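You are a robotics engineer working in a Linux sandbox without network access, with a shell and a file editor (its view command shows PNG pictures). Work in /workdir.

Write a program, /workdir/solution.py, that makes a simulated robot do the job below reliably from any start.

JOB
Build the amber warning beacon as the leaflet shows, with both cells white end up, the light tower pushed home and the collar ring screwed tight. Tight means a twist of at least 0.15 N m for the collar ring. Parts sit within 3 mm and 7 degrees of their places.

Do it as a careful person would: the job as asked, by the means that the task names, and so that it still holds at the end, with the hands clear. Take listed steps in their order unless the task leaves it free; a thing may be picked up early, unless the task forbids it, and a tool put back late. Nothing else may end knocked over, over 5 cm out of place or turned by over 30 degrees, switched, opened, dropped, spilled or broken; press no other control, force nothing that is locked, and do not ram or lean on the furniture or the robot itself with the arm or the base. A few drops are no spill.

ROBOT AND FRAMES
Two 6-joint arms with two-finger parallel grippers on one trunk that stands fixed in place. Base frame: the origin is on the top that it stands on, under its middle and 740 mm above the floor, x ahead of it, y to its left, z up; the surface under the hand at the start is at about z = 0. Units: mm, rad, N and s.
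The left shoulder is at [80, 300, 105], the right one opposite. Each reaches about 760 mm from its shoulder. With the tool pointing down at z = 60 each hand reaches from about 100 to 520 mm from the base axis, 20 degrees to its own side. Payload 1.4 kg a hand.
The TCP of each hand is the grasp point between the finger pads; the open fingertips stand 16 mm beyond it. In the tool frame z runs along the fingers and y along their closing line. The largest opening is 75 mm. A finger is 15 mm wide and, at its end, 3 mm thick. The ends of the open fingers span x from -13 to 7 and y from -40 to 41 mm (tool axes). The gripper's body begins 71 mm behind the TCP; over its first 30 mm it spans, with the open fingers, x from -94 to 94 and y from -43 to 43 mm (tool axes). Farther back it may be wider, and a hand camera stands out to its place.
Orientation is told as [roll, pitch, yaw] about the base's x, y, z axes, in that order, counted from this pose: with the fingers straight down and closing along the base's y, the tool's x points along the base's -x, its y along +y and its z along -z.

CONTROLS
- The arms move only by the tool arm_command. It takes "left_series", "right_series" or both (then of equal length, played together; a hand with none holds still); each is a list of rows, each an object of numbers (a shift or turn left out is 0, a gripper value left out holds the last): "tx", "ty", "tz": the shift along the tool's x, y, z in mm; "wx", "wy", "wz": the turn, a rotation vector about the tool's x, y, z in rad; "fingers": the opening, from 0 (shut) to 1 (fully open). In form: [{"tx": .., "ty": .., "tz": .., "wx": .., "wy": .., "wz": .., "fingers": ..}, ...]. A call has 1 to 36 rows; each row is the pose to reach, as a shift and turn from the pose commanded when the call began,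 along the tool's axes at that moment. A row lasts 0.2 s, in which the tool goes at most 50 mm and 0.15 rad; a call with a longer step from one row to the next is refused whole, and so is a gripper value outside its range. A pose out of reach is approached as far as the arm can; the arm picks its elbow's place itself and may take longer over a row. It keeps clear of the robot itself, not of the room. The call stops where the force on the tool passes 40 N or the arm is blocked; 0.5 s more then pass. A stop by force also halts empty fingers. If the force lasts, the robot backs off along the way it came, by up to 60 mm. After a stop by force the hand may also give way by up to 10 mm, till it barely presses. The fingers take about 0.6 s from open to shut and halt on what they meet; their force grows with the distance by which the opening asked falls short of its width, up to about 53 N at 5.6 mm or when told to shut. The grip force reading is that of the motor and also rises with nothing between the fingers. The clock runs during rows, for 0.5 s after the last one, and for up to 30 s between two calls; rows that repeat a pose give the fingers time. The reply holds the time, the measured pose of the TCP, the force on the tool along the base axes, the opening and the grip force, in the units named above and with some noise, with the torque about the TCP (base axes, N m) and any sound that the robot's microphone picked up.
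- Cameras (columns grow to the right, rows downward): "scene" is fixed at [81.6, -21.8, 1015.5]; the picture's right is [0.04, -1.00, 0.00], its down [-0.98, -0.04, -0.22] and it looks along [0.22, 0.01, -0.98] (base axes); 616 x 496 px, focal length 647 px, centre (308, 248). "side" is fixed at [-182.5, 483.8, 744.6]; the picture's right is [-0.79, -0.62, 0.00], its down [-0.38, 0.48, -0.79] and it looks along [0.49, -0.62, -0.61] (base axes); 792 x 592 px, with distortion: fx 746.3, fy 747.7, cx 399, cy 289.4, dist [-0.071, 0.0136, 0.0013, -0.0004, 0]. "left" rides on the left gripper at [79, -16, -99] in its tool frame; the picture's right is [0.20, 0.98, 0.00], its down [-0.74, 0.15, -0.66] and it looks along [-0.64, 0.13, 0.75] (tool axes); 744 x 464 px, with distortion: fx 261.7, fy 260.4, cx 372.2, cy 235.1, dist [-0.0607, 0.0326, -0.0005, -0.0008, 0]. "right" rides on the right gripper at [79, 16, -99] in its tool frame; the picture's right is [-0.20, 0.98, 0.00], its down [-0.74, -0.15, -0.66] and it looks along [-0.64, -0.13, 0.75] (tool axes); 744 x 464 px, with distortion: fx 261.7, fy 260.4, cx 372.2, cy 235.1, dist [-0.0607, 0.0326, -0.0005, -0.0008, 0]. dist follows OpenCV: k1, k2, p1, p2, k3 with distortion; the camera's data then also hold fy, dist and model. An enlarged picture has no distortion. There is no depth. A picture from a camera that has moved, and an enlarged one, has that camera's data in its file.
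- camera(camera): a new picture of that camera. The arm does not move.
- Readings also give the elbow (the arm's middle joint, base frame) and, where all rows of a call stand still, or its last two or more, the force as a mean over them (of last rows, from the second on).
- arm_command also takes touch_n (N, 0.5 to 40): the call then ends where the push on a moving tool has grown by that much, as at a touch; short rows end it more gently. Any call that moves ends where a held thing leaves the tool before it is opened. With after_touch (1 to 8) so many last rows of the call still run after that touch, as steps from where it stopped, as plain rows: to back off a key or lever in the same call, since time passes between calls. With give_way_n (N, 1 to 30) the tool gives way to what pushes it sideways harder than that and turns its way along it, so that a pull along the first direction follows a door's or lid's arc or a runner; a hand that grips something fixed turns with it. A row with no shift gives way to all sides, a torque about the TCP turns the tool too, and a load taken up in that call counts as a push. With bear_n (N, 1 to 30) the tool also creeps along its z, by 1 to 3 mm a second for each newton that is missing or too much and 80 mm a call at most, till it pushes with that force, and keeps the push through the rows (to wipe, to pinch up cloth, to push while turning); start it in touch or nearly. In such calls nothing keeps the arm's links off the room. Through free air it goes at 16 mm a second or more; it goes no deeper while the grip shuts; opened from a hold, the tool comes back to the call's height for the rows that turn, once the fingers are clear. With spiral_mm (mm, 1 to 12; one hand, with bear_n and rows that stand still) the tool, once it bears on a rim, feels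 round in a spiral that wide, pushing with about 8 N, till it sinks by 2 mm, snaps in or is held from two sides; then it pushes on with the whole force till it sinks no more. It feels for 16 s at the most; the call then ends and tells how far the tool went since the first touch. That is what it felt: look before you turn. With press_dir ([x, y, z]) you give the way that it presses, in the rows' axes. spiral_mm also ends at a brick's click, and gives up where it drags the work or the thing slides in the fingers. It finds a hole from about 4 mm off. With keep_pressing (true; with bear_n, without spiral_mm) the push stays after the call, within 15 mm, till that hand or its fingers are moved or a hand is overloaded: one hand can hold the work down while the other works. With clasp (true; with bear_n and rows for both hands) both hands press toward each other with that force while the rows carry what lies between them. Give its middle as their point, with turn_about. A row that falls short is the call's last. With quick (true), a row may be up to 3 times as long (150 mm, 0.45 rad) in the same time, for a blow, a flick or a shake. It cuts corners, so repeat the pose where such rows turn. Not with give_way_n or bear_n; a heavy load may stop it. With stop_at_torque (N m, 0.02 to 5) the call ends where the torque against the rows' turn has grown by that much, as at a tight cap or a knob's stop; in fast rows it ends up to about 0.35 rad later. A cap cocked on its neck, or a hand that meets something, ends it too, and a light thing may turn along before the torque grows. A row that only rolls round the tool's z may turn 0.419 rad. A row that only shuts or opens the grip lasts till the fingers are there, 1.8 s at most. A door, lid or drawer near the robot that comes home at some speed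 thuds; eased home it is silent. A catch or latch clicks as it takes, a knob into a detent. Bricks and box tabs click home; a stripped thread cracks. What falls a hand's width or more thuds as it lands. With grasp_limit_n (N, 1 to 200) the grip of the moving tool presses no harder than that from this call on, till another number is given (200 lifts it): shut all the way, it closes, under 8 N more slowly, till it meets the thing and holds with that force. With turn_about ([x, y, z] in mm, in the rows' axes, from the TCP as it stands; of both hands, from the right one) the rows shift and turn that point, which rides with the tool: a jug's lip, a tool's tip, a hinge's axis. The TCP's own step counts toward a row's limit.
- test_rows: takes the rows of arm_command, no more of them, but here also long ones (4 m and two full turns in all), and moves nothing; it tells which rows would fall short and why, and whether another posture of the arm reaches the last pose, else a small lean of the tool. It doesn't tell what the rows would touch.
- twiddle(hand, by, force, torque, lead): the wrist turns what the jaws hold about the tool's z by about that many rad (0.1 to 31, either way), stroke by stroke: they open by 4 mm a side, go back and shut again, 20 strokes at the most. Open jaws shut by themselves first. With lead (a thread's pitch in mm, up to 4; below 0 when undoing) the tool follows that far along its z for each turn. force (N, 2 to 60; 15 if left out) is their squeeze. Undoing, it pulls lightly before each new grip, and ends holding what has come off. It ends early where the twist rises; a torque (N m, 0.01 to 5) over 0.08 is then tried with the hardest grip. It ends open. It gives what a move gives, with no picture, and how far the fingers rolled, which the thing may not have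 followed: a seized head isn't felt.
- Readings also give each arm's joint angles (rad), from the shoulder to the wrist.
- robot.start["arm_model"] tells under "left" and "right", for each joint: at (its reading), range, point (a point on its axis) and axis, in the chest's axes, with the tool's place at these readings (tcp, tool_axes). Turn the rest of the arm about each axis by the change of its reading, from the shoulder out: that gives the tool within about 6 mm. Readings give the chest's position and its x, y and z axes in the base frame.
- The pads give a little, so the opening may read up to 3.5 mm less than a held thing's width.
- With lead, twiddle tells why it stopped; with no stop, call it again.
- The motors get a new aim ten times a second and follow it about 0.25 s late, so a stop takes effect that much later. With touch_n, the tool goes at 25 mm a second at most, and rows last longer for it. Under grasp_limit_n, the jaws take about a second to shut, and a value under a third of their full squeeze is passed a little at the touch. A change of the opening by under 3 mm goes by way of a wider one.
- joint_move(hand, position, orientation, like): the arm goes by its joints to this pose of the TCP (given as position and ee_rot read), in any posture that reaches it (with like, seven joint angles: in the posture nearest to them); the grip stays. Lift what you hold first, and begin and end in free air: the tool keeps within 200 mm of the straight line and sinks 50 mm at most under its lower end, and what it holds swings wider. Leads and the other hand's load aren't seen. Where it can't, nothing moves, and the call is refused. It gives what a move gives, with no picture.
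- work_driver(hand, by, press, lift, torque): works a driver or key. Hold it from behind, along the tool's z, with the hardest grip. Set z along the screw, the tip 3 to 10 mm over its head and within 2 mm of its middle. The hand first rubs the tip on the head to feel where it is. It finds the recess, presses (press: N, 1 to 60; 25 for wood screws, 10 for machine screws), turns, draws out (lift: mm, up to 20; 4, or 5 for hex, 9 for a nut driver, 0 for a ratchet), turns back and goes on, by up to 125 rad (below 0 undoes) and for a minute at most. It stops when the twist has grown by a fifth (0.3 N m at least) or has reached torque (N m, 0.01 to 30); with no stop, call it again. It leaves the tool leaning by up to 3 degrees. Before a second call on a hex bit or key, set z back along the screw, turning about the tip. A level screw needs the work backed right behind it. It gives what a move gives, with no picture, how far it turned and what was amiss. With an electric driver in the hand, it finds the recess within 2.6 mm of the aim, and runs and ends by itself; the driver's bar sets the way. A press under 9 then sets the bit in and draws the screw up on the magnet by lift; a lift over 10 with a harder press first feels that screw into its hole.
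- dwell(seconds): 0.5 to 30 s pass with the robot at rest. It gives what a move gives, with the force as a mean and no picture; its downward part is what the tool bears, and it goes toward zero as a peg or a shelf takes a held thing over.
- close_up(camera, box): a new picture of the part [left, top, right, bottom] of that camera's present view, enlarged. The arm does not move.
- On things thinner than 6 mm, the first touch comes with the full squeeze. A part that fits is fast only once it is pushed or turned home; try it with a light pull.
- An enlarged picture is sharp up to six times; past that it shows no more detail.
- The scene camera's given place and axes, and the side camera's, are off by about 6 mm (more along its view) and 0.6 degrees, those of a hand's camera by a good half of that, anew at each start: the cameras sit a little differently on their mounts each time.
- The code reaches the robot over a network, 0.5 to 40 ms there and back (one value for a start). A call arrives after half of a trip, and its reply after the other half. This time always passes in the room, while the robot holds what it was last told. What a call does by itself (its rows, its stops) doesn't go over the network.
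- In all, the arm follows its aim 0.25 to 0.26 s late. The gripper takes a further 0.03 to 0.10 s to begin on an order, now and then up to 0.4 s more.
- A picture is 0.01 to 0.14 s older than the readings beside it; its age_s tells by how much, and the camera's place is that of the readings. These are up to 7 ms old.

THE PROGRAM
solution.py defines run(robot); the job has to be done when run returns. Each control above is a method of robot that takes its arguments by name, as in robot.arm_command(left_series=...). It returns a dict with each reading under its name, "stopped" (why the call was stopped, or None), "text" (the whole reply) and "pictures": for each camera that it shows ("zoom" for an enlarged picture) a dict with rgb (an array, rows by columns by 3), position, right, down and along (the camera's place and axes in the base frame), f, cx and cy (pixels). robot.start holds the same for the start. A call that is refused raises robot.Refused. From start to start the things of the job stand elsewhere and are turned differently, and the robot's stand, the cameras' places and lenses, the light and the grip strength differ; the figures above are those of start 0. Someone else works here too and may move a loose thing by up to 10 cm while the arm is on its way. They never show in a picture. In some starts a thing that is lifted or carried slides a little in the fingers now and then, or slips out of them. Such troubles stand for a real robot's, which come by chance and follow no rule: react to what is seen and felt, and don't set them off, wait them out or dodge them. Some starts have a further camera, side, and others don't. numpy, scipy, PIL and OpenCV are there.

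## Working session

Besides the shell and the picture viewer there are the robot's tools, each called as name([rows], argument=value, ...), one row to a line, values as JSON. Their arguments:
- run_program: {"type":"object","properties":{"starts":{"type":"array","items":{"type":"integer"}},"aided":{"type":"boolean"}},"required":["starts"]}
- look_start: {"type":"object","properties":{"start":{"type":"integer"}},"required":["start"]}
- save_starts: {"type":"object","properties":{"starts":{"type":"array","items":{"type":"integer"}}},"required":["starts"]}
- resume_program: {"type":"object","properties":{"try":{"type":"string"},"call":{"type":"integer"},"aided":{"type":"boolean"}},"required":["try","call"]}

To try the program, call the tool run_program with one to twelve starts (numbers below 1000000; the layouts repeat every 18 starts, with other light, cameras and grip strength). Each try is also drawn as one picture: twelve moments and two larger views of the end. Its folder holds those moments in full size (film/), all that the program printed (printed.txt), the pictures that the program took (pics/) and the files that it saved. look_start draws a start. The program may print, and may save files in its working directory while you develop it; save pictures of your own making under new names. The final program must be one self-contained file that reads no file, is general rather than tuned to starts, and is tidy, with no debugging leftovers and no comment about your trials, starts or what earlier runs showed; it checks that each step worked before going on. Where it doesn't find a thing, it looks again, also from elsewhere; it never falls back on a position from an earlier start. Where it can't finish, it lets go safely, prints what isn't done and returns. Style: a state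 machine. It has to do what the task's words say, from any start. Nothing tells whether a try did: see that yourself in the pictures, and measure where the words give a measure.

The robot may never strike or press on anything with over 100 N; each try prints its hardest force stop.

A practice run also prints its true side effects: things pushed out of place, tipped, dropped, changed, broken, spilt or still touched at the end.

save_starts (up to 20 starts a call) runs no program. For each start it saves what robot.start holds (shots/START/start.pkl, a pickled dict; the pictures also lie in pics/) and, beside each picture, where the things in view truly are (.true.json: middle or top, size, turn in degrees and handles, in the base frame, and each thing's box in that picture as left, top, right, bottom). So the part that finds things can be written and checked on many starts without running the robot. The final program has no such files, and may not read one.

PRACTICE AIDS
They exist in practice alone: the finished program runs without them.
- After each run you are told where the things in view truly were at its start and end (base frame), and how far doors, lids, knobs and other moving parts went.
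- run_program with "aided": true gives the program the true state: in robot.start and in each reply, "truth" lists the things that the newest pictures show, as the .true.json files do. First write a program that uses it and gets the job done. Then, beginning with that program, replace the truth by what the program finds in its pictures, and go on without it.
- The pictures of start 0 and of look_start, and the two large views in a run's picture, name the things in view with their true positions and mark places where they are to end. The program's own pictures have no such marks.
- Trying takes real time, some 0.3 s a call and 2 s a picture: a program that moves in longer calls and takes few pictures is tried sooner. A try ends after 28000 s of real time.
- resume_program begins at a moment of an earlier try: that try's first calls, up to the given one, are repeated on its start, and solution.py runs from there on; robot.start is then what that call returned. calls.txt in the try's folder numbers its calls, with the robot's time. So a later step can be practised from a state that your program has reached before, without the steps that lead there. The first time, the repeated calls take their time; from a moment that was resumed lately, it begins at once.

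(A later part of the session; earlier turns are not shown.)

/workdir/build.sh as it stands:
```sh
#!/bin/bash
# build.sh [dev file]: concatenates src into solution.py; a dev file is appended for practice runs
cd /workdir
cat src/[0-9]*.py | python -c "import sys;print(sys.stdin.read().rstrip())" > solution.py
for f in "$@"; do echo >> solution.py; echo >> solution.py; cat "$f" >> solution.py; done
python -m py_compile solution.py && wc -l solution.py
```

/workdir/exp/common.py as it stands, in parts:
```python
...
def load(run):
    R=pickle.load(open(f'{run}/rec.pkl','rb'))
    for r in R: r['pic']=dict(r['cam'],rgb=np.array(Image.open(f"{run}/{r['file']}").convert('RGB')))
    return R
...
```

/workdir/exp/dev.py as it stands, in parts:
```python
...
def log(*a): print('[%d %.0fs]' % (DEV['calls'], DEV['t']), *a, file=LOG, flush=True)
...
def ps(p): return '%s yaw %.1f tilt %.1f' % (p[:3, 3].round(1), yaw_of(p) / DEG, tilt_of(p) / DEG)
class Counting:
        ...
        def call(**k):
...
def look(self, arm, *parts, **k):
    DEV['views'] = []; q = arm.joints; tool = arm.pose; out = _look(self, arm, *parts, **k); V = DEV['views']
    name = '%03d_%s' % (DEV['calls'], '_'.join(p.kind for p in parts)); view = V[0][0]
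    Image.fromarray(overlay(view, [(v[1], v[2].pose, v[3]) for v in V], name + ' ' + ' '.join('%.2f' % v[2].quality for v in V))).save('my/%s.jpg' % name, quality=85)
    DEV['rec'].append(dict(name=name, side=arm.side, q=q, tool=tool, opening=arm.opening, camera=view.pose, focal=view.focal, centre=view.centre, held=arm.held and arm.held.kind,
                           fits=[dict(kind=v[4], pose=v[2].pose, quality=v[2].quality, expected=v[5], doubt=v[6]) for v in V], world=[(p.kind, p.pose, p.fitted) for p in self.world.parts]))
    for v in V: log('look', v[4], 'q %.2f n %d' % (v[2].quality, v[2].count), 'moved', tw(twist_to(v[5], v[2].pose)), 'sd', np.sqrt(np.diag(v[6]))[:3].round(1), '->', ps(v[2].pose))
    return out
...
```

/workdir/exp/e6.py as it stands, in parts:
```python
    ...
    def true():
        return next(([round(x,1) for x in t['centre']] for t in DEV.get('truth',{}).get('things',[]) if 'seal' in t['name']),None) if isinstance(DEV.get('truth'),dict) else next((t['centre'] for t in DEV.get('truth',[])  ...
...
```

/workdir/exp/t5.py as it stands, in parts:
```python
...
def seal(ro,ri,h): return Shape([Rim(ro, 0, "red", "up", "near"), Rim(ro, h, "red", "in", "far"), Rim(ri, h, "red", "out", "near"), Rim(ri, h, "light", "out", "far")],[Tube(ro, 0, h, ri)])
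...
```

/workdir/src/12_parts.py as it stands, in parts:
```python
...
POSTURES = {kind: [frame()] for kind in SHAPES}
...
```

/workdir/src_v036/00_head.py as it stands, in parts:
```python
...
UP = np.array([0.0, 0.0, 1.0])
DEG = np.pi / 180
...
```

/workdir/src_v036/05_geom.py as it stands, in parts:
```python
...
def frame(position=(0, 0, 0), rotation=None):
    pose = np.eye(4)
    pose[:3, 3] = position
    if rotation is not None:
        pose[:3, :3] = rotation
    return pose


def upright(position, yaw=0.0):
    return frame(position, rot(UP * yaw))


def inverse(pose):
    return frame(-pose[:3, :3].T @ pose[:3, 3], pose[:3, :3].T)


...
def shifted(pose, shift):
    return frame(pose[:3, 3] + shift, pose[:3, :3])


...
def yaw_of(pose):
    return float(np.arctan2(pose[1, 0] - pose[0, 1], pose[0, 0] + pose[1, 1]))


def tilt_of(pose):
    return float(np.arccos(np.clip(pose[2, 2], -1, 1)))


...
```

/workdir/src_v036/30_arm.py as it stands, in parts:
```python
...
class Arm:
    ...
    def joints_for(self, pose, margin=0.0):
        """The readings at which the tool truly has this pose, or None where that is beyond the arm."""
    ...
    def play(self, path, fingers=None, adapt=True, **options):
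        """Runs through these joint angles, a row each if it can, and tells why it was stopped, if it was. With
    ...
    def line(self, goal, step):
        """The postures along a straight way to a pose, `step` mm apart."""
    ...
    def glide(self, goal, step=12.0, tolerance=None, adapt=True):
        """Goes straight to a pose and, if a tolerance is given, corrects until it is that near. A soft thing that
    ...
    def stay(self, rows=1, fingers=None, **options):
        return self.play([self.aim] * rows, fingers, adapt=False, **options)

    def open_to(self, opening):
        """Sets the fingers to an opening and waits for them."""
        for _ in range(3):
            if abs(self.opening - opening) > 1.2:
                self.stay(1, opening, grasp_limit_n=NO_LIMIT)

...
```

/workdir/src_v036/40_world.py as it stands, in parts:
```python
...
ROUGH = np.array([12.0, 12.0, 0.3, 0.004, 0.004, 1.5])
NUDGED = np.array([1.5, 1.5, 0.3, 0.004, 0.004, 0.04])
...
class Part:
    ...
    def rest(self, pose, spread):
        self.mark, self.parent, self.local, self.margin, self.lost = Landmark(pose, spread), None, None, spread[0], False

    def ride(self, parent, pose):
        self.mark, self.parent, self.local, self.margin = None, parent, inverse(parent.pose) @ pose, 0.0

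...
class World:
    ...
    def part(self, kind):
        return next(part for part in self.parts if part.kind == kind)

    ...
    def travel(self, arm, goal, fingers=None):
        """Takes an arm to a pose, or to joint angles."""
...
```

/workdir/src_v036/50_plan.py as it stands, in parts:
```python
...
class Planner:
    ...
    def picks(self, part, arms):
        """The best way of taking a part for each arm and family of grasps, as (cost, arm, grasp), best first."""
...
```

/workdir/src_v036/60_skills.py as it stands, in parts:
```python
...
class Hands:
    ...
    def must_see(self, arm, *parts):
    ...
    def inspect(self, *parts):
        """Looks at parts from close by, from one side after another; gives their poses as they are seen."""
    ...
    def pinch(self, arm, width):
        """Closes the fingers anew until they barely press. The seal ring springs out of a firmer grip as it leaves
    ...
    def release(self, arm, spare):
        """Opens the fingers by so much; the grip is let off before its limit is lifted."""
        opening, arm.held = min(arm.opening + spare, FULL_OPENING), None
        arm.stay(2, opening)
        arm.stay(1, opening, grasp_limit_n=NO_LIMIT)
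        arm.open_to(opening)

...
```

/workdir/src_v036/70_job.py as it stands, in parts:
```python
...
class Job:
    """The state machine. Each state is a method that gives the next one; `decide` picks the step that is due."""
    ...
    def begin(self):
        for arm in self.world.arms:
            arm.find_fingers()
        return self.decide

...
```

```bash
cd /workdir && for d in runs/031_start* runs/032_start*; do echo $d; grep 'RES' $d/log.txt | sed -E 's/\[\(.*\)\] \(/(/; s/np.float64//g' | cut -c1-170; done; python - <<'E'
import json,glob
f=glob.glob('/workdir/shots/2/pics/*scene*.true.json')[0]
T=json.load(open(f)); T=T['things'] if isinstance(T,dict) else T
for t in T:
    if 'seal' in t['name'] or 'hold' in t['name']: print(t)
E
```

```text
runs/031_start1
[60 90s] RES quick 48.4 200 FAIL off 0.1 (49.3, 6.2, False) (49.3, 6.2) ['STOP z51.2 w48.1', 'ok z65.7 w48.1'] q 0.04 slid 65.7 tilt 0.4 f 0.1
runs/031_start10
[99 109s] RES fast 48.4 200 FAIL off -0.1 (49.2, 6.2, False) (49.2, 6.2) ['STOP z28.7 w48.2', 'ok z36.5 w47.9'] q 0.04 slid 36.5 tilt 0.5 f 0.0
[114 125s] RES slow 46 1 FAIL off 0.2 (48.8, 5.4, False) (48.8, 5.7) ['STOP z11.6 w49.2', 'ok z19.0 w46.2'] q 0.39 slid 19.0 tilt 0.5 f 0.0
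[128 134s] RES fast 46.5 200 FAIL off -0.1 (48.5, 15.3, False) (48.5, 15.3) ['STOP z27.8 w48.8', 'ok z37.3 w46.5'] q 0.03 slid 36.3 tilt 0.3 f 0.0
[147 150s] RES fast 46 1 FAIL off 0.4 (48.8, 4.9, False) (48.8, 5.1) ['STOP z38.2 w43.9', 'ok z39.5 w45.9'] q 0.04 slid 39.5 tilt 2.8 f 0.1
[163 162s] RES fast 48.8 200 HELD off -0.2 (48.8, 1.0, False) (48.8, 1.0) ['ok z39.6 w48.8'] q 0.77 slid 5.6 tilt 2.3 f 0.2
[189 180s] RES fast 47 3 FAIL off 0.5 (48.5, 20.0, False) (48.8, 5.8) ['STOP z37.0 w44.9', 'ok z40.3 w46.9'] q 0.03 slid 39.3 tilt 0.4 f 0.1
[203 191s] RES quick 47.5 200 FAIL off -0.7 (48.5, 13.3, False) (48.5, 13.3) ['STOP z50.4 w45.9', 'ok z68.9 w46.9'] q 0.05 slid 69.9 tilt 2.0 f 0.0
runs/031_start11
[35 61s] RES quick 48.4 200 FAIL off -0.2 (49.0, 6.6, False) (49.0, 6.6) ['STOP z53.8 w48.1', 'ok z68.6 w48.1'] q 0.08 slid 68.6 tilt 0.1 f 0.2
[49 73s] RES quick 47.5 200 HELD off -0.1 (48.7, 7.2, False) (48.7, 7.2) ['ok z70.2 w47.6'] q 0.72 slid 3.2 tilt 2.0 f 0.6
[79 98s] RES slow 47 3 FAIL off -1.0 (48.7, 7.1, False) (48.7, 6.9) ['STOP z9.9 w50.5', 'ok z19.7 w47.6'] q 0.32 slid 20.7 tilt 1.5 f 0.0
[92 112s] RES fast 48.4 200 HELD off 0.7 (48.7, 1.7, False) (48.7, 1.7) ['ok z36.9 w48.7'] q 0.85 slid 1.9 tilt 0.7 f 0.8
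runs/031_start17
[36 60s] RES fast 46 1 FAIL off 0.7 (48.8, 4.6, False) (48.8, 4.9) ['STOP z37.9 w44.2', 'ok z41.2 w46.1'] q 0.04 slid 41.2 tilt 0.7 f 0.0
[52 74s] RES slow 48.4 200 FAIL off -1.4 (48.8, 3.4, False) (48.8, 3.4) ['STOP z6.0 w48.2', 'ok z18.3 w48.2'] q 0.37 slid 18.3 tilt 0.5 f 0.0
[66 84s] RES fast 48.4 200 HELD off 0.2 (48.8, 4.0, False) (48.8, 4.0) ['STOP z31.1 w48.2', 'ok z35.4 w48.3'] q 0.78 slid 3.4 tilt 0.4 f 1.1
[89 100s] RES fast 48.8 200 FAIL off -0.7 (49.1, 0.0, False) (49.1, 0.0) ['ok z35.5 w49.1'] q 0.04 slid 35.5 tilt 0.7 f 0.0
[103 111s] RES quick 48.4 200 HELD off 0.3 (48.8, 3.8, False) (48.8, 3.8) ['STOP z47.3 w48.2', 'ok z65.3 w48.2'] q 0.72 slid 5.3 tilt 0.7 f 0.2
[130 134s] RES slow 47 3 FAIL off 0.4 (48.6, 8.2, False) (48.6, 5.8) ['STOP z6.6 w49.0', 'ok z18.9 w47.2'] q 0.34 slid 19.9 tilt 1.6 f 0.1
[144 143s] RES fast 46.5 200 FAIL off 0.8 (48.5, 16.3, False) (48.5, 16.3) ['STOP z28.0 w49.6', 'ok z37.5 w46.6'] q 0.06 slid 36.5 tilt 0.3 f 0.0
[161 158s] RES fast 47 3 FAIL off -0.3 (48.8, 6.3, False) (48.8, 6.7) ['STOP z34.5 w49.8', 'ok z35.5 w46.7'] q 0.07 slid 36.5 tilt 2.5 f 0.0
[176 169s] RES quick 47.5 200 FAIL off 0.2 (48.5, 11.3, False) (48.5, 11.3) ['STOP z58.1 w50.6', 'ok z64.3 w47.5'] q 0.09 slid 64.3 tilt 0.2 f 0.0
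runs/031_start4
[93 131s] RES fast 48.4 200 FAIL off 0.3 (49.4, 7.9, False) (49.4, 7.9) ['STOP z29.7 w48.1', 'ok z38.0 w48.1'] q 0.05 slid 38.0 tilt 0.4 f 0.0
[107 144s] RES slow 48.4 200 FAIL off 0.1 (49.1, 7.4, False) (49.1, 7.4) ['STOP z3.1 w48.6', 'STOP z6.5 w48.1', 'ok z18.6 w48.1'] q 0.36 slid 18.6 tilt 0.3 f 0.1
[121 155s] RES fast 48.8 200 HELD off 0.0 (49.4, 3.2, False) (49.4, 3.2) ['STOP z30.6 w48.9', 'ok z39.6 w48.9'] q 0.49 slid 8.6 tilt 2.6 f 0.3
[146 171s] RES fast 46.5 200 FAIL off 0.1 (48.6, 17.3, False) (48.6, 17.3) ['STOP z30.0 w45.9', 'ok z37.5 w45.9'] q 0.11 slid 39.5 tilt 1.7 f 0.0
runs/031_start8
[25 42s] RES ring is not on its holder [279.7 -32.1  16.3] yaw -6.1 tilt 0.2
runs/032_start10
[28 30s] RES fast 2.3 200 HELD off 0.7 depth 7.6 (49.2, 1.6) ['ok z37.5 w49.2'] q 0.81 slid 1.5 tilt 0.1 f 0.9
[66 60s] RES slow 2.0 200 FAIL off -0.4 depth 7.7 (48.8, 3.6) ['STOP z3.7 w48.2', 'ok z19.0 w48.2'] q 0.41 slid 11.0 tilt 0.5 f 0.0
[80 70s] RES quick 2.3 200 HELD off 0.5 depth 7.6 (48.8, 2.2) ['ok z65.6 w48.5'] q 0.74 slid 1.6 tilt 1.1 f 0.9
[107 88s] RES fast 2.3 200 HELD off 1.0 depth 7.6 (48.8, 1.7) ['ok z36.1 w48.8'] q 0.78 slid 0.1 tilt 0.2 f 1.3
[134 105s] RES quick 1.5 200 FAIL off -0.2 depth 7.6 (48.8, 0.7) ['ok z68.1 w48.8'] q 0.05 slid 67.1 tilt 0.5 f 0.1
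[152 121s] RES mid 2.3 200 HELD off -1.2 depth 8.2 (48.8, 3.0) ['STOP z13.1 w48.5', 'ok z28.2 w48.5'] q 0.49 slid 4.2 tilt 15.1 f 0.6
[177 137s] RES quick 2.3 200 HELD off -0.8 depth 8.4 (48.8, 1.8) ['ok z67.7 w48.8'] q 0.75 slid 0.7 tilt 6.3 f 1.1
[208 170s] RES mid 2.0 200 FAIL off 0.3 depth 8.2 (48.8, 1.1) ['ok z27.6 w48.8'] q 0.05 slid 28.6 tilt 1.9 f 0.1
runs/032_start17
[33 35s] RES quick 2.3 200 HELD off 0.8 depth 8.0 (49.4, 0.6) ['ok z62.6 w49.4'] q 0.76 slid 0.6 tilt 0.6 f 0.8
[66 71s] RES fast 2.3 200 HELD off 0.1 depth 7.3 (49.4, 0.3) ['ok z37.7 w49.4'] q 0.78 slid 2.7 tilt 0.5 f 1.0
[96 92s] RES quick 1.5 200 HELD off 0.2 depth 7.9 (49.4, 1.3) ['ok z62.5 w49.4'] q 0.73 slid 3.5 tilt 0.6 f 0.2
[124 117s] RES fast 2.3 200 HELD off 0.5 depth 7.8 (49.3, 2.1) ['ok z37.1 w49.0'] q 0.80 slid 6.1 tilt 1.1 f 0.1
runs/032_start19
[28 30s] RES mid 2.0 200 HELD off 0.2 depth 7.2 (49.4, 2.4) ['ok z24.1 w48.9'] q 0.85 slid 6.1 tilt 0.6 f 0.3
[55 47s] RES quick 2.3 200 FAIL off -0.2 depth 7.9 (49.1, 1.4) ['ok z62.6 w48.9'] q 0.04 slid 61.6 tilt 0.3 f 0.1
[78 68s] RES slow 2.0 200 HELD off 0.6 depth 8.0 (48.9, 0.0) ['ok z17.7 w48.9'] q 0.77 slid 0.7 tilt 4.4 f 0.1
[108 89s] RES fast 1.5 200 HELD off -0.0 depth 7.8 (48.9, 0.9) ['STOP z3.3 w48.6', 'ok z36.5 w48.6'] q 0.53 slid 5.5 tilt 1.3 f 0.1
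[133 105s] RES fast 2.3 200 HELD off 0.7 depth 8.1 (48.9, 1.7) ['ok z36.2 w48.6'] q 0.73 slid 1.2 tilt 4.5 f 0.9
[157 120s] RES fast 2.3 200 HELD off 0.5 depth 8.1 (48.9, 1.8) ['ok z35.3 w48.9'] q 0.76 slid 1.3 tilt 0.7 f 0.8
[191 155s] RES mid 2.3 200 FAIL off 0.1 depth 7.6 (48.9, 0.1) ['ok z24.9 w48.9'] q 0.13 slid 24.9 tilt 0.8 f 0.0
[214 183s] RES quick 2.3 200 FAIL off -0.0 depth 7.8 (48.6, 4.9) ['STOP z48.4 w48.1', 'ok z65.9 w47.8'] q 0.07 slid 65.9 tilt 0.8 f 0.1
[233 203s] RES quick 1.5 200 HELD off 0.0 depth 7.6 (48.9, 0.8) ['ok z66.0 w48.9'] q 0.69 slid 1.0 tilt 0.3 f 0.9
[260 222s] RES quick 0 15 FAIL off 1.5 depth 8.8 [] (48.6, 14.9) ['STOP z68.1 w31.6', 'ok z68.5 w19.4'] q 0.09 slid 69.5 tilt 1.5 f 0.0
runs/032_start8
[36 44s] RES quick 2.3 200 HELD off 0.7 depth 7.6 (49.7, 4.0) ['STOP z50.4 w49.0', 'ok z69.3 w49.0'] q 0.68 slid 6.3 tilt 1.0 f 0.6
[60 60s] RES quick 1.5 200 FAIL off 0.0 depth 7.5 (49.7, 0.8) ['ok z63.6 w49.7'] q 0.06 slid 62.6 tilt 0.5 f 0.1
[84 84s] RES quick 2.3 200 FAIL off -0.6 depth 8.0 (49.7, 0.0) ['ok z65.1 w49.7'] q 0.06 slid 66.1 tilt 1.7 f 0.1
[101 97s] RES mid 2.0 200 FAIL off 0.5 depth 7.3 (50.0, 1.3) ['ok z20.7 w49.7'] q 0.17 slid 20.7 tilt 0.8 f 0.0
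[118 109s] RES fast 1.5 200 FAIL off -0.3 depth 7.4 (50.0, 1.1) ['ok z29.9 w49.7'] q 0.06 slid 29.9 tilt 1.5 f 0.2
[138 123s] RES mid 2.3 200 HELD off -0.8 depth 7.5 (49.7, 2.5) ['STOP z7.8 w49.0', 'ok z26.8 w49.0'] q 0.85 slid 2.8 tilt 2.0 f 0.7
[165 140s] RES fast 2.3 200 HELD off -0.1 depth 7.8 (49.7, 2.9) ['ok z35.6 w49.3'] q 0.82 slid 1.6 tilt 0.8 f 1.0
[193 161s] RES slow 2.0 200 HELD off 0.7 depth 7.3 (49.7, 2.2) ['ok z15.3 w49.3'] q 0.94 slid 4.3 tilt 0.8 f 0.5
[220 178s] RES fast 2.3 200 HELD off 0.2 depth 7.3 (49.7, 1.9) ['ok z34.8 w49.3'] q 0.36 slid -0.2 tilt 0.7 f 0.6
[245 195s] RES quick 0 200 FAIL off -0.2 depth 8.4 [] (48.2, 53.1) ['STOP z69.9 w0.0', 'ok z69.6 w0.0'] q 0.08 slid 70.6 tilt 2.5 f 37.3
{'name': 'seal ring', 'centre': [296.0, -224.0, 27.0], 'size': [50.0, 50.0, 4.0], 'yaw': 85.0, 'tilt': 0, 'foot_top_z': [25.0, 29.0], 'box': [206, 318, 236, 347]}
{'name': 'parts holder', 'centre': [334.0, -228.0, 15.0], 'size': [76.0, 148.0, 29.0], 'yaw': -95.0, 'tilt': 0, 'foot_top_z': [0.0, 29.0], 'box': [151, 302, 249, 363]}
{'name': 'parts holder', 'centre': [393.0, 40.0, 10.0], 'size': [96.0, 88.0, 20.0], 'yaw': -90.0, 'tilt': 0, 'foot_top_z': [0.0, 20.0], 'box': [94, 456, 162, 496]}
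```

```bash
cd /workdir && for k in 147 148 149 151; do echo == $k; awk '/PICK right seal/{on=1} /CENTRE_SEAL/{on=0} on' runs/036_start$k/log.txt | grep -E 'off seal|SETBACK|heard|left the|INSERT|ALIGN|arm r ([3-9]|[12][0-9]) ' | sed -E 's/ T \[[^]]*\]//; s/stopped in row ([0-9]+) .*left the tool.*/LEFT row \1/; s/F \[[^]]*\]//' | cut -c1-110 | awk '/INSERT/{p=1} /SETBACK/{print; p=0; next} p'; done
```

```text
== 147
[358 490s] INSERT right seal 8.2
[359 494s]    arm r 13   w 48.0 0.1  
[359 494s] ALIGN right seal 68 1.5
[361 494s] !! SETBACK fit the seal is not where it was expected | must_see:1750 < target:1875 < target:2435 < 
[370 510s] !! SETBACK check the seal is not where it was expected | inspect:1773 < g:2379 < check:2240 < g:242
[417 558s] !! SETBACK fetch the seal is not where it was expected | must_see:1750 < pick:1814 < g:2379 < carry
[469 621s] INSERT right seal 8.2
[470 626s]    arm r 18   w 48.3 0.9  
[470 626s] ALIGN right seal 68 1.5
[471 626s]   off seal away 0.37 side -0.43 h 69.18 [ 0.   1.7 -0.3]
[472 630s]    arm r 9   w 48.6 2.4  
[472 630s] ALIGN right seal 26 0.9
[473 630s]   off seal away -0.73 side -0.48 h 28.61 [-0.2  1.4  0.1]
[475 631s]   off seal away -0.60 side 0.03 h 25.71 [-0.2  1.3  0. ]
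[476 634s]    arm r 3   w 48.6 2.7  
[476 634s] ALIGN right seal 11 0.45
[477 634s]   off seal away 0.41 side -0.02 h 12.87 [ 0.7  1.3 -0.1]
[479 636s]   off seal away -0.18 side -0.10 h 11.07 [ 0.6  1.3 -0.1]
[480 638s]    arm r 3   w 48.6 2.1  
== 148
[221 322s] !! SETBACK fetch the seal is not where it was expected | must_see:1750 < pick:1814 < g:2379 < carry
[273 391s] INSERT right seal 8.2
[274 396s]    arm r 21   w 48.6 2.0  
[274 396s] ALIGN right seal 68 1.5
[275 396s]   off seal away -0.23 side -0.40 h 67.57 [ 0.   0.2 -0.1]
[276 400s]    arm r 9   w 48.6 2.0  
[276 400s] ALIGN right seal 26 0.9
[277 400s]   off seal away 0.29 side -0.55 h 27.09 [0.1 0.1 0.2]
[278 402s]    arm r 4   w 48.6 1.8  
[278 402s] ALIGN right seal 11 0.45
[279 402s]   off seal away 0.20 side -0.52 h 11.57 [-0.3 -0.1 -0.3]
[281 404s]   off seal away 0.11 side 0.21 h 11.55 [ 0.1 -0.1 -0.1]
[282 407s]    arm r 5   w 48.6 2.1  
== 149
[274 384s] INSERT right seal 8.2
[275 388s]    arm r 15   w 49.1 0.9  
[275 388s] ALIGN right seal 68 1.5
[276 388s]   off seal away -0.08 side 1.18 h 66.99 [1.2 0.9 0.5]
[277 392s]    arm r 9   w 49.5 3.2  
[277 392s] ALIGN right seal 26 0.9
[278 392s]   off seal away -1.09 side 0.53 h 28.75 [ 0.9  0.9 -0.3]
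[280 394s]   off seal away 0.34 side 0.09 h 25.96 [ 0.7  0.1 -0.3]
[281 396s]    arm r 3   w 49.5 3.6  
[281 396s] ALIGN right seal 11 0.45
[282 396s]   off seal away -0.20 side -0.24 h 11.99 [ 0.5 -0.3 -0.1]
[283 399s]    arm r 6   w 49.7 3.4  
== 151
[269 383s] INSERT right seal 8.2
[270 387s]    arm r 14   w 49.4 0.6  head pan, tilt: [-0.429, 1.077]
[270 387s] ALIGN right seal 68 1.5
[271 387s]   off seal away 1.12 side 0.36 h 66.90 [-0.1  0.4  0.9]
[272 390s]    arm r 9   w 49.4 0.6  head pan, tilt: [-0.429, 1.077]
[272 390s] ALIGN right seal 26 0.9
[273 390s]   off seal away 0.92 side 0.63 h 27.63 [ 0.  -0.1 -0.2]
[275 392s]   off seal away -0.84 side 0.33 h 25.30 [-0.1  0.2 -0.5]
[276 394s]    arm r 3   w 49.4 0.6  head pan, tilt: [-0.429, 1.077]
[276 394s] ALIGN right seal 11 0.45
[277 394s]   off seal away -0.66 side 0.14 h 12.03 [ 0.1 -0.   0.1]
[279 396s]   off seal away -1.47 side -0.01 h 10.41 [0.  0.1 0.1]
[281 398s]   off seal away -0.89 side -0.38 h 10.32 [-0.  -0.1  0.2]
[283 400s]   off seal away -0.72 side -0.34 h 10.40 [-0.1 -0.1  0.1]
[285 402s]   off seal away 1.12 side -0.23 h 11.74 [-0.2  0.1 -0.3]
[287 404s]   off seal away 1.33 side -0.15 h 11.80 [-0.4  0.1 -0.4]
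[289 405s]   off seal away 0.34 side -0.36 h 9.68 [-0.4  0.  -0. ]
[290 408s]    arm r 3   w 49.4 1.2  head pan, tilt: [-0.429, 1.077]
```

```bash
cd /workdir && cat > exp/e8.py <<'E'
POSTURES['seal']=POSTURES['seal'][:1]
def run(robot):
    job=Job(Counting(robot)); H=job.hands; arm=H.arms[0]; seal=job.world.part('seal'); link=H.link
    def true():
        T=DEV.get('truth',[]); T=T['things'] if isinstance(T,dict) else T
        return next(((t['centre'],t['tilt'],t['size']) for t in T if 'seal' in t['name']),None)
    def rep(tag,s=None):
        got,=H.look(arm,seal,astray=3); q=max(v[2].quality for v in DEV['views'])
        log('RES',tag,'STOP' if s else 'ok','z %.1f'%(arm.pose[2,3]-z0),'w',arm.opening,'f',arm.grip_force,'q %.2f'%q,'in tool',None if got is None else (inverse(arm.pose)@got)[:3,3].round(1),'tilt %.1f'%(0 if got is None else tilt_of(got)/DEG),true())
    try:
        job.begin(); T=robot.start['truth']; T=T['things'] if isinstance(T,dict) else T
        for kind,name in (('seal','seal ring'),('base','beacon base'),('lens','amber lens')):
            c=next((t['centre'] for t in T if t['name']==name),None)
            if c: job.world.part(kind).rest(frame([c[0],c[1],25 if kind=='seal' else 0]),ROUGH)
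        H.inspect(seal)
        cost,_,grasp=H.planner.picks(seal,[arm])[0]; home=seal.pose.copy()
        seed=int(os.getcwd().split('start')[-1])
        H.world.travel(arm,shifted(seal.pose@grasp.local,UP*grasp.rise),grasp.opening); arm.open_to(grasp.opening)
        for mode in ('soft','firm') if seed%2 else ('firm','soft'):
            pose,=H.must_see(arm,seal)
            if abs(pose[2,3]-25)>3 or tilt_of(pose)>0.12: log('RES ring is not on its holder',ps(pose)); break
            pose=upright(pose[:3,3],yaw_of(home))
            arm.glide(shifted(pose@grasp.local,UP*4)); pose=upright(H.must_see(arm,seal)[0][:3,3],yaw_of(home))
            arm.glide(pose@grasp.local,step=3,tolerance=0.8); pose,=H.must_see(arm,seal); z0=arm.pose[2,3]
            if mode=='firm': arm.stay(2,54.2); arm.stay(1,0,grasp_limit_n=8); arm.stay(2)
            else: H.pinch(arm,49.7)
            seal.ride(arm,pose); arm.held=seal; H.grip=seal.local; start=arm.pose; rep(mode)
            for h in range(1,13):
                s=arm.play([arm.joints_for(shifted(start,UP*h))],adapt=False); rep('%s %d'%(mode,h),s)
            if true()[0][2]>31:
                arm.play([arm.joints_for(shifted(start,UP*30))]); rep('up')
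                for w in (45.3,42,45.3,48.4):
                    s=arm.stay(2,w,grasp_limit_n=200); rep('to %.1f'%w,s); link.call('dwell',seconds=4); rep('waited')
                for h in (18,9,6,3): arm.play(arm.line(shifted(start,UP*h),3),adapt=False); rep('down %d'%h)
            H.release(arm,64-arm.opening); seal.rest(home,NUDGED*2); seal.margin=0
            arm.glide(shifted(start,UP*12))
    except Exception: log(traceback.format_exc()); print(traceback.format_exc()[-300:])
E
./build.sh exp/dev.py exp/e8.py
```

```text
2486 solution.py
```

run_program(starts=[2,3], aided=true)

```text
start 2: the program ran to its end; ended at 60 s after 90 calls; force stops 0; side effects: none; picture: runs/037_start2/film.png
truly, at the start (base frame, mm): beacon base middle [307.0, -328.0, 37.0], turned -73.0 degrees; blue cell middle [472.0, -148.0, 14.0], turned 168.0 degrees; blue cell middle [145.0, -485.0, 14.0], turned -76.0 degrees; round flasher board middle [353.0, -83.0, 6.0], turned -21.0 degrees; seal ring middle [296.0, -224.0, 27.0], turned 85.0 degrees; amber lens middle [265.0, -416.0, 31.0], turned 176.0 degrees; light tower middle [384.0, -449.0, 7.0], turned 46.0 degrees; collar ring middle [192.0, -312.0, 10.0], turned -55.0 degrees; parts holder middle [334.0, -228.0, 15.0], turned -95.0 degrees; red lens middle [388.0, 160.0, 22.0], turned -94.0 degrees; light bar base middle [273.0, 205.0, 16.0], turned -90.0 degrees; leaflet middle [539.0, -443.0, 133.0], turned -94.0 degrees; leaflet middle [617.0, 205.0, 133.0], turned -90.0 degrees; flasher board middle [416.0, 64.0, 21.0], turned -90.0 degrees; flasher board middle [372.0, 64.0, 21.0], turned -90.0 degrees; parts holder middle [393.0, 40.0, 10.0], turned -90.0 degrees
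truly, at the end (base frame, mm): beacon base middle [307.0, -328.0, 37.0], turned -73.0 degrees; blue cell middle [472.0, -148.0, 14.0], turned 168.0 degrees; blue cell middle [145.0, -485.0, 14.0], turned -76.0 degrees; round flasher board middle [353.0, -83.0, 6.0], turned -21.0 degrees; seal ring middle [296.0, -226.0, 27.0], turned 90.0 degrees; amber lens middle [265.0, -416.0, 31.0], turned 176.0 degrees; light tower middle [384.0, -449.0, 7.0], turned 46.0 degrees; collar ring middle [192.0, -312.0, 10.0], turned -55.0 degrees; parts holder middle [334.0, -228.0, 15.0], turned -94.0 degrees; red lens middle [388.0, 160.0, 22.0], turned -94.0 degrees; light bar base middle [273.0, 205.0, 16.0], turned -90.0 degrees; leaflet middle [617.0, 205.0, 133.0], turned -90.0 degrees; flasher board middle [416.0, 64.0, 21.0], turned -90.0 degrees; flasher board middle [372.0, 64.0, 21.0], turned -90.0 degrees; flasher board middle [372.0, 16.0, 21.0], turned -90.0 degrees; speaker middle [273.0, 40.0, 9.0], turned 90.0 degrees

start 3: the program ran to its end; ended at 150 s after 132 calls; force stops 0; side effects: none; picture: runs/037_start3/film.png
truly, at the start (base frame, mm): beacon base middle [328.0, -146.0, 37.0], turned 92.0 degrees; blue cell middle [370.0, 102.0, 14.0], turned -176.0 degrees; blue cell middle [244.0, -148.0, 14.0], turned 56.0 degrees; round flasher board middle [199.0, -70.0, 6.0], turned -158.0 degrees; seal ring middle [159.0, 39.0, 27.0], turned 87.0 degrees; amber lens middle [269.0, -263.0, 31.0], turned -176.0 degrees; light tower middle [283.0, -77.0, 7.0], turned 19.0 degrees; collar ring middle [380.0, -62.0, 10.0], turned -4.0 degrees; flasher board middle [416.0, 314.0, 21.0], turned -90.0 degrees; flasher board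 middle [372.0, 314.0, 21.0], turned -90.0 degrees; flasher board middle [416.0, 266.0, 21.0], turned -90.0 degrees; flasher board middle [372.0, 266.0, 21.0], turned -90.0 degrees; parts holder middle [393.0, 290.0, 10.0], turned -90.0 degrees; red lens middle [388.0, 410.0, 22.0], turned -94.0 degrees; speaker middle [273.0, 290.0, 9.0], turned 90.0 degrees; light bar base middle [273.0, 455.0, 16.0], turned -90.0 degrees
truly, at the end (base frame, mm): beacon base middle [328.0, -146.0, 37.0], turned 92.0 degrees; blue cell middle [370.0, 102.0, 14.0], turned -176.0 degrees; blue cell middle [244.0, -148.0, 14.0], turned 56.0 degrees; round flasher board middle [199.0, -70.0, 6.0], turned -158.0 degrees; seal ring middle [165.0, 38.0, 27.0], turned 88.0 degrees; amber lens middle [269.0, -263.0, 31.0], turned -176.0 degrees; light tower middle [283.0, -77.0, 7.0], turned 19.0 degrees; collar ring middle [380.0, -62.0, 10.0], turned -4.0 degrees; parts holder middle [199.0, 36.0, 15.0], turned -93.0 degrees; flasher board middle [416.0, 314.0, 21.0], turned -90.0 degrees; flasher board middle [372.0, 314.0, 21.0], turned -90.0 degrees; flasher board middle [416.0, 266.0, 21.0], turned -90.0 degrees; flasher board middle [372.0, 266.0, 21.0], turned -90.0 degrees; parts holder middle [393.0, 290.0, 10.0], turned -90.0 degrees; red lens middle [388.0, 410.0, 22.0], turned -94.0 degrees; speaker middle [273.0, 290.0, 9.0], turned 90.0 degrees
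```

```bash
cd /workdir && for k in 2 3; do grep 'RES\|Error' runs/037_start$k/log.txt | cut -c1-150; done
```

```text
[25 22s] RES firm ok z -0.0 w 49.0 f 12.3 q 0.97 in tool [ 0.8 -0.1  8. ] tilt 1.2 ([297.0, -225.0, 28.0], 1, [50.0, 50.0, 4.0])
[27 22s] RES firm 1 ok z 0.3 w 49.0 f 12.3 q 0.97 in tool [ 0.8 -0.1  8. ] tilt 1.1 ([297.0, -225.0, 28.0], 1, [50.0, 50.0, 4.0])
[29 24s] RES firm 2 ok z 1.0 w 49.0 f 11.9 q 0.97 in tool [ 0.8 -0.1  8. ] tilt 1.0 ([296.0, -226.0, 29.0], 1, [50.0, 50.0, 4.0])
[31 24s] RES firm 3 ok z 1.3 w 49.0 f 12.1 q 0.97 in tool [ 0.9 -0.1  7.9] tilt 0.6 ([296.0, -226.0, 29.0], 0, [50.0, 50.0, 4.0])
[33 26s] RES firm 4 ok z 2.0 w 48.6 f 10.2 q 0.96 in tool [ 0.7 -0.1  8.9] tilt 0.9 ([296.0, -225.0, 29.0], 1, [50.0, 50.0, 4.0])
[35 27s] RES firm 5 ok z 2.4 w 47.6 f 3.0 q 0.92 in tool [-0.6 -0.5 11.7] tilt 2.3 ([296.0, -225.0, 28.0], 1, [50.0, 50.0, 4.0])
[37 28s] RES firm 6 ok z 3.0 w 49.0 f 11.7 q 0.97 in tool [ 0.9 -0.1  9.6] tilt 0.9 ([296.0, -225.0, 29.0], 1, [50.0, 50.0, 4.0])
[39 29s] RES firm 7 ok z 3.2 w 49.0 f 12.0 q 0.96 in tool [ 0.9 -0.1  9.6] tilt 0.8 ([295.0, -225.0, 29.0], 1, [50.0, 50.0, 4.0])
[41 30s] RES firm 8 ok z 5.5 w 47.2 f 8.7 q 0.95 in tool [-0.8 -0.4 14.7] tilt 2.5 ([296.0, -225.0, 29.0], 1, [50.0, 50.0, 4.0])
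[43 32s] RES firm 9 ok z 6.3 w 49.0 f 7.7 q 0.97 in tool [ 0.8 -0.1 12.9] tilt 0.9 ([295.0, -225.0, 29.0], 1, [50.0, 50.0, 4.0])
[45 33s] RES firm 10 ok z 7.3 w 49.0 f 11.7 q 0.97 in tool [ 0.9 -0.1 13.8] tilt 1.1 ([295.0, -225.0, 29.0], 1, [50.0, 50.0, 4.0])
[47 34s] RES firm 11 ok z 7.3 w 49.0 f 11.7 q 0.99 in tool [ 0.8 -0.1 13.8] tilt 1.1 ([295.0, -225.0, 29.0], 1, [50.0, 50.0, 4.0])
[49 36s] RES firm 12 ok z 9.4 w 47.2 f 21.5 q 0.96 in tool [-0.7 -0.4 18.3] tilt 2.9 ([296.0, -225.0, 29.0], 1, [50.0, 50.0, 4.0])
[63 46s] RES soft ok z 0.3 w 49.3 f 1.8 q 0.97 in tool [-0.5 -0.1  9.1] tilt 0.8 ([297.0, -226.0, 27.0], 0, [50.0, 50.0, 4.0])
[65 47s] RES soft 1 ok z 0.2 w 49.3 f 1.9 q 0.97 in tool [-0.5 -0.1  9.1] tilt 0.8 ([297.0, -226.0, 27.0], 0, [50.0, 50.0, 4.0])
[67 48s] RES soft 2 ok z 0.5 w 49.3 f 1.4 q 0.97 in tool [-0.5 -0.1  9.1] tilt 0.8 ([297.0, -226.0, 27.0], 0, [50.0, 50.0, 4.0])
[69 49s] RES soft 3 ok z 1.2 w 49.3 f 2.3 q 0.97 in tool [-0.6 -0.1  9.2] tilt 0.7 ([297.0, -226.0, 28.0], 0, [50.0, 50.0, 4.0])
[71 50s] RES soft 4 ok z 1.3 w 49.3 f 2.6 q 0.97 in tool [-0.5 -0.1  9.1] tilt 0.7 ([297.0, -226.0, 28.0], 0, [50.0, 50.0, 4.0])
[73 51s] RES soft 5 ok z 1.7 w 49.3 f 1.5 q 0.97 in tool [-0.5 -0.1  9.1] tilt 0.5 ([296.0, -226.0, 28.0], 0, [50.0, 50.0, 4.0])
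[75 52s] RES soft 6 ok z 3.1 w 49.3 f 0.0 q 0.99 in tool [-0.5 -0.1 10.4] tilt 0.3 ([296.0, -226.0, 28.0], 1, [50.0, 50.0, 4.0])
[77 53s] RES soft 7 ok z 3.6 w 49.3 f 1.5 q 0.97 in tool [-0.5 -0.  10.4] tilt 0.5 ([296.0, -226.0, 29.0], 1, [50.0, 50.0, 4.0])
[79 54s] RES soft 8 ok z 3.8 w 49.3 f 1.8 q 0.98 in tool [-0.5 -0.1 10.4] tilt 0.6 ([296.0, -226.0, 29.0], 1, [50.0, 50.0, 4.0])
[81 55s] RES soft 9 ok z 5.4 w 49.3 f 0.6 q 0.97 in tool [-0.9 -0.1 12. ] tilt 1.0 ([296.0, -226.0, 30.0], 1, [50.0, 50.0, 4.0])
[83 56s] RES soft 10 ok z 5.8 w 49.3 f 0.3 q 0.96 in tool [-0.9 -0.1 12.1] tilt 0.9 ([296.0, -226.0, 30.0], 1, [50.0, 50.0, 4.0])
[85 57s] RES soft 11 ok z 7.7 w 49.3 f 0.1 q 0.97 in tool [-0.8 -0.  15.7] tilt 1.6 ([296.0, -226.0, 28.0], 1, [50.0, 50.0, 4.0])
[87 58s] RES soft 12 ok z 8.2 w 49.3 f 1.0 q 0.98 in tool [-0.6 -0.  15.4] tilt 1.3 ([296.0, -226.0, 28.0], 1, [50.0, 50.0, 4.0])
[78 102s] RES soft ok z 0.1 w 49.0 f 1.3 q 0.96 in tool [ 1.8 -0.   8.9] tilt 0.6 ([161.0, 38.0, 27.0], 0, [50.0, 50.0, 4.0])
[80 103s] RES soft 1 ok z 0.2 w 49.0 f 1.3 q 0.96 in tool [ 1.8 -0.   8.8] tilt 0.7 ([161.0, 38.0, 27.0], 0, [50.0, 50.0, 4.0])
[82 104s] RES soft 2 ok z 0.4 w 49.0 f 1.5 q 0.96 in tool [ 1.8 -0.   8.8] tilt 0.6 ([161.0, 38.0, 27.0], 0, [50.0, 50.0, 4.0])
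[84 105s] RES soft 3 ok z 0.4 w 49.0 f 1.4 q 0.96 in tool [ 1.8 -0.   8.8] tilt 0.6 ([161.0, 38.0, 27.0], 0, [50.0, 50.0, 4.0])
[86 106s] RES soft 4 ok z 0.3 w 49.0 f 1.1 q 0.96 in tool [ 1.8 -0.   8.9] tilt 0.6 ([161.0, 38.0, 27.0], 0, [50.0, 50.0, 4.0])
[88 106s] RES soft 5 ok z 1.8 w 49.0 f 1.5 q 0.96 in tool [ 1.8 -0.   8.9] tilt 0.5 ([161.0, 38.0, 28.0], 0, [50.0, 50.0, 4.0])
[90 107s] RES soft 6 ok z 2.1 w 49.0 f 1.3 q 0.95 in tool [ 1.8 -0.   8.9] tilt 0.4 ([161.0, 38.0, 29.0], 0, [50.0, 50.0, 4.0])
[92 108s] RES soft 7 ok z 3.5 w 49.0 f 0.6 q 0.97 in tool [ 1.8 -0.   8.8] tilt 0.4 ([161.0, 38.0, 30.0], 0, [50.0, 50.0, 4.0])
[94 109s] RES soft 8 ok z 4.9 w 49.0 f 1.0 q 0.94 in tool [ 1.9 -0.   8.7] tilt 0.3 ([161.0, 38.0, 32.0], 0, [50.0, 50.0, 4.0])
[96 110s] RES soft 9 ok z 5.8 w 49.0 f 1.0 q 0.95 in tool [ 1.9 -0.   8.8] tilt 0.2 ([161.0, 38.0, 32.0], 0, [50.0, 50.0, 4.0])
[98 111s] RES soft 10 ok z 5.5 w 49.0 f 1.0 q 0.94 in tool [ 1.9 -0.   8.7] tilt 0.1 ([161.0, 38.0, 32.0], 1, [50.0, 50.0, 4.0])
[100 112s] RES soft 11 ok z 6.0 w 49.0 f 1.0 q 0.94 in tool [ 1.9 -0.   8.7] tilt 0.1 ([161.0, 37.0, 33.0], 1, [50.0, 50.0, 4.0])
[102 113s] RES soft 12 ok z 6.4 w 49.0 f 1.0 q 0.95 in tool [ 1.9 -0.   8.7] tilt 0.2 ([161.0, 37.0, 33.0], 1, [50.0, 50.0, 4.0])
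[104 114s] RES up ok z 25.4 w 49.0 f 0.8 q 0.78 in tool [2.  0.  8.5] tilt 0.0 ([161.0, 38.0, 52.0], 0, [50.0, 50.0, 4.0])
[106 116s] RES to 45.3 ok z 27.7 w 45.0 f 0.0 q 0.33 in tool None tilt 0.0 ([162.0, 38.0, 27.0], 0, [50.0, 50.0, 4.0])
[108 121s] RES waited ok z 27.7 w 45.0 f 0.1 q 0.33 in tool None tilt 0.0 ([162.0, 38.0, 27.0], 0, [50.0, 50.0, 4.0])
[110 122s] RES to 42.0 ok z 27.7 w 41.8 f 0.2 q 0.28 in tool None tilt 0.0 ([162.0, 38.0, 27.0], 0, [50.0, 50.0, 4.0])
[112 127s] RES waited ok z 27.8 w 41.8 f 0.2 q 0.33 in tool None tilt 0.0 ([162.0, 38.0, 27.0], 0, [50.0, 50.0, 4.0])
[114 128s] RES to 45.3 ok z 27.9 w 45.0 f 0.1 q 0.25 in tool None tilt 0.0 ([162.0, 38.0, 27.0], 0, [50.0, 50.0, 4.0])
[116 133s] RES waited ok z 27.9 w 45.0 f 0.0 q 0.29 in tool None tilt 0.0 ([162.0, 38.0, 27.0], 0, [50.0, 50.0, 4.0])
[118 135s] RES to 48.4 ok z 28.0 w 47.9 f 0.2 q 0.31 in tool None tilt 0.0 ([162.0, 38.0, 27.0], 0, [50.0, 50.0, 4.0])
[120 140s] RES waited ok z 28.0 w 47.9 f 0.2 q 0.30 in tool None tilt 0.0 ([162.0, 38.0, 27.0], 0, [50.0, 50.0, 4.0])
[122 142s] RES down 18 ok z 20.5 w 47.9 f 0.0 q 0.47 in tool None tilt 0.0 ([162.0, 38.0, 27.0], 0, [50.0, 50.0, 4.0])
[124 144s] RES down 9 ok z 12.5 w 47.9 f 0.0 q 0.47 in tool None tilt 0.0 ([162.0, 38.0, 27.0], 0, [50.0, 50.0, 4.0])
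[126 145s] RES down 6 ok z 11.1 w 47.9 f 0.6 q 0.55 in tool [ 3.4 -1.6  9.3] tilt 15.9 ([164.0, 38.0, 34.0], 20, [50.0, 50.0, 4.0])
[128 147s] RES down 3 ok z 8.1 w 47.9 f 0.3 q 0.23 in tool None tilt 0.0 ([179.0, 34.0, 47.0], 71, [50.0, 50.0, 4.0])
[132 150s] RES ring is not on its holder [165.2  36.1  24.7] yaw 0.5 tilt 18.3
```

```bash
cd /workdir
cat > exp/e9.py <<'E'
POSTURES['seal']=POSTURES['seal'][:1]
PROT=['plain','ramp','limit','below']
def run(robot):
    job=Job(Counting(robot)); H=job.hands; arm=H.arms[0]; seal=job.world.part('seal'); link=H.link
    def rows(ws,**k):
        t=DEV['t']; r=link.call('arm_command',right_series=[dict(fingers=float(w/75)) for w in ws],**k)
        if r['stopped']: arm.command=arm.reading
        return '%.1fs %s/%s%s'%(DEV['t']-t,arm.opening,arm.grip_force,' STOP' if r['stopped'] else '')
    try:
        job.begin(); T=robot.start['truth']; T=T['things'] if isinstance(T,dict) else T
        for kind,name in (('seal','seal ring'),('base','beacon base'),('lens','amber lens')):
            c=next((t['centre'] for t in T if t['name']==name),None)
            if c: job.world.part(kind).rest(frame([c[0],c[1],25 if kind=='seal' else 0]),ROUGH)
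        H.inspect(seal)
        cost,_,grasp=H.planner.picks(seal,[arm])[0]; home=upright(seal.pose[:3,3],yaw_of(seal.pose))
        H.world.travel(arm,shifted(seal.pose@grasp.local,UP*grasp.rise),grasp.opening); arm.open_to(grasp.opening)
        pose=upright(H.must_see(arm,seal)[0][:3,3],yaw_of(home)); arm.glide(shifted(pose@grasp.local,UP*4))
        home=upright(H.must_see(arm,seal)[0][:3,3],yaw_of(home))
        C=dict.fromkeys(PROT,49.0); C['below']=49.4; rng=np.random.default_rng(1)
        for n in range(52):
            p=PROT[n%4]; c=C[p]
            arm.glide(home@grasp.local,step=3,tolerance=0.8); pose,=H.must_see(arm,seal); z0=arm.pose[2,3]; before=inverse(arm.pose)@pose
            if abs(pose[2,3]-home[2,3])>1.5 or tilt_of(pose)>0.12: log('RES ring is not on its holder',ps(pose)); break
            if p=='plain': o=[rows([c])]
            if p=='ramp': o=[rows([53,52,51,50.3,c+.6,c+.3,c,c])]
            if p=='limit': o=[rows([c],grasp_limit_n=2)]
            if p=='below': o=[rows([0],grasp_limit_n=8),rows([c,c])]
            o.append(rows([c,c]))
            seal.ride(arm,pose); arm.held=seal; H.grip=seal.local; start=arm.pose
            arm.glide(shifted(start,UP*7.5),step=4,adapt=False)
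            got,=H.look(arm,seal,astray=2); up=arm.pose[2,3]-z0
            slid=99 if got is None else (inverse(arm.pose)@got)[2,3]-before[2,3]; f=arm.grip_force
            res='GOOD' if slid<1 and up-slid>4 else 'none' if slid>up-0.6 and float(o[-1].split('/')[1].split()[0])<1.6 else 'slid'
            log('RES',p,'%.2f'%c,res,' | '.join(o),'-> up %.1f slid %.1f'%(up,slid),arm.opening,f,'tilt %.0f'%(tilt_of(seal.pose)/DEG))
            C[p]+={'none':-.1,'slid':.1,'GOOD':rng.choice([-.03,.03])}[res]
            if up-slid>2: arm.glide(shifted(arm.pose,-UP*(up-slid-0.5)),step=4,adapt=False)
            arm.held=None; rows([56,56],grasp_limit_n=200); seal.rest(home,NUDGED*2); seal.margin=0
    except Exception: log(traceback.format_exc()); print(traceback.format_exc()[-300:])
E
./build.sh exp/dev.py exp/e9.py
```

```text
2487 solution.py
```

run_program(starts=[2,10], aided=true)

```text
start 2: the program ran to its end; ended at 87 s after 93 calls; force stops 0; side effects: bc foam is still touched; picture: runs/038_start2/film.png
truly, at the start (base frame, mm): beacon base middle [307.0, -328.0, 37.0], turned -73.0 degrees; blue cell middle [472.0, -148.0, 14.0], turned 168.0 degrees; blue cell middle [145.0, -485.0, 14.0], turned -76.0 degrees; round flasher board middle [353.0, -83.0, 6.0], turned -21.0 degrees; seal ring middle [296.0, -224.0, 27.0], turned 85.0 degrees; amber lens middle [265.0, -416.0, 31.0], turned 176.0 degrees; light tower middle [384.0, -449.0, 7.0], turned 46.0 degrees; collar ring middle [192.0, -312.0, 10.0], turned -55.0 degrees; parts holder middle [334.0, -228.0, 15.0], turned -95.0 degrees; red lens middle [388.0, 160.0, 22.0], turned -94.0 degrees; light bar base middle [273.0, 205.0, 16.0], turned -90.0 degrees; leaflet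 middle [539.0, -443.0, 133.0], turned -94.0 degrees; leaflet middle [617.0, 205.0, 133.0], turned -90.0 degrees; flasher board middle [416.0, 64.0, 21.0], turned -90.0 degrees; flasher board middle [372.0, 64.0, 21.0], turned -90.0 degrees; parts holder middle [393.0, 40.0, 10.0], turned -90.0 degrees
truly, at the end (base frame, mm): beacon base middle [307.0, -328.0, 37.0], turned -73.0 degrees; blue cell middle [472.0, -148.0, 14.0], turned 168.0 degrees; blue cell middle [145.0, -485.0, 14.0], turned -76.0 degrees; round flasher board middle [353.0, -83.0, 6.0], turned -21.0 degrees; seal ring middle [291.0, -225.0, 27.0], turned 78.0 degrees; amber lens middle [265.0, -416.0, 31.0], turned 176.0 degrees; light tower middle [384.0, -449.0, 7.0], turned 46.0 degrees; collar ring middle [192.0, -312.0, 10.0], turned -55.0 degrees; parts holder middle [333.0, -227.0, 15.0], turned -95.0 degrees; red lens middle [388.0, 160.0, 22.0], turned -94.0 degrees; light bar base middle [273.0, 205.0, 16.0], turned -90.0 degrees; leaflet middle [617.0, 205.0, 133.0], turned -90.0 degrees; flasher board middle [416.0, 64.0, 21.0], turned -90.0 degrees; flasher board middle [372.0, 64.0, 21.0], turned -90.0 degrees; flasher board middle [372.0, 16.0, 21.0], turned -90.0 degrees; speaker middle [273.0, 40.0, 9.0], turned 90.0 degrees

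start 10: the program ran to its end; ended at 432 s after 492 calls; force stops 0; side effects: bc foam is still touched; picture: runs/038_start10/film.png
truly, at the start (base frame, mm): beacon base middle [203.0, -420.0, 37.0], turned 20.0 degrees; blue cell middle [363.0, -70.0, 14.0], turned -124.0 degrees; blue cell middle [228.0, -169.0, 14.0], turned -173.0 degrees; round flasher board middle [380.0, -324.0, 6.0], turned 123.0 degrees; seal ring middle [304.0, -168.0, 27.0], turned 61.0 degrees; amber lens middle [302.0, -306.0, 31.0], turned 14.0 degrees; light tower middle [339.0, -447.0, 7.0], turned -161.0 degrees; collar ring middle [410.0, -428.0, 10.0], turned -65.0 degrees; red lens middle [388.0, 260.0, 22.0], turned -94.0 degrees; light bar base middle [273.0, 305.0, 16.0], turned -90.0 degrees; flasher board middle [416.0, 164.0, 21.0], turned -90.0 degrees; flasher board middle [372.0, 164.0, 21.0], turned -90.0 degrees; parts holder middle [338.0, -187.0, 15.0], turned -119.0 degrees; parts holder middle [393.0, 140.0, 10.0], turned -90.0 degrees; flasher board middle [416.0, 116.0, 21.0], turned -90.0 degrees; flasher board middle [372.0, 116.0, 21.0], turned -90.0 degrees
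truly, at the end (base frame, mm): beacon base middle [203.0, -420.0, 37.0], turned 20.0 degrees; blue cell middle [363.0, -70.0, 14.0], turned -124.0 degrees; blue cell middle [228.0, -169.0, 14.0], turned -173.0 degrees; round flasher board middle [380.0, -324.0, 6.0], turned 123.0 degrees; seal ring middle [301.0, -170.0, 27.0], turned 65.0 degrees; amber lens middle [302.0, -306.0, 31.0], turned 14.0 degrees; light tower middle [339.0, -447.0, 7.0], turned -161.0 degrees; collar ring middle [410.0, -428.0, 10.0], turned -65.0 degrees; parts holder middle [335.0, -190.0, 15.0], turned -120.0 degrees; red lens middle [388.0, 260.0, 22.0], turned -94.0 degrees; light bar base middle [273.0, 305.0, 16.0], turned -90.0 degrees; flasher board middle [416.0, 164.0, 21.0], turned -90.0 degrees; flasher board middle [372.0, 164.0, 21.0], turned -90.0 degrees; parts holder middle [393.0, 140.0, 10.0], turned -90.0 degrees; flasher board middle [416.0, 116.0, 21.0], turned -90.0 degrees; flasher board middle [372.0, 116.0, 21.0], turned -90.0 degrees
```

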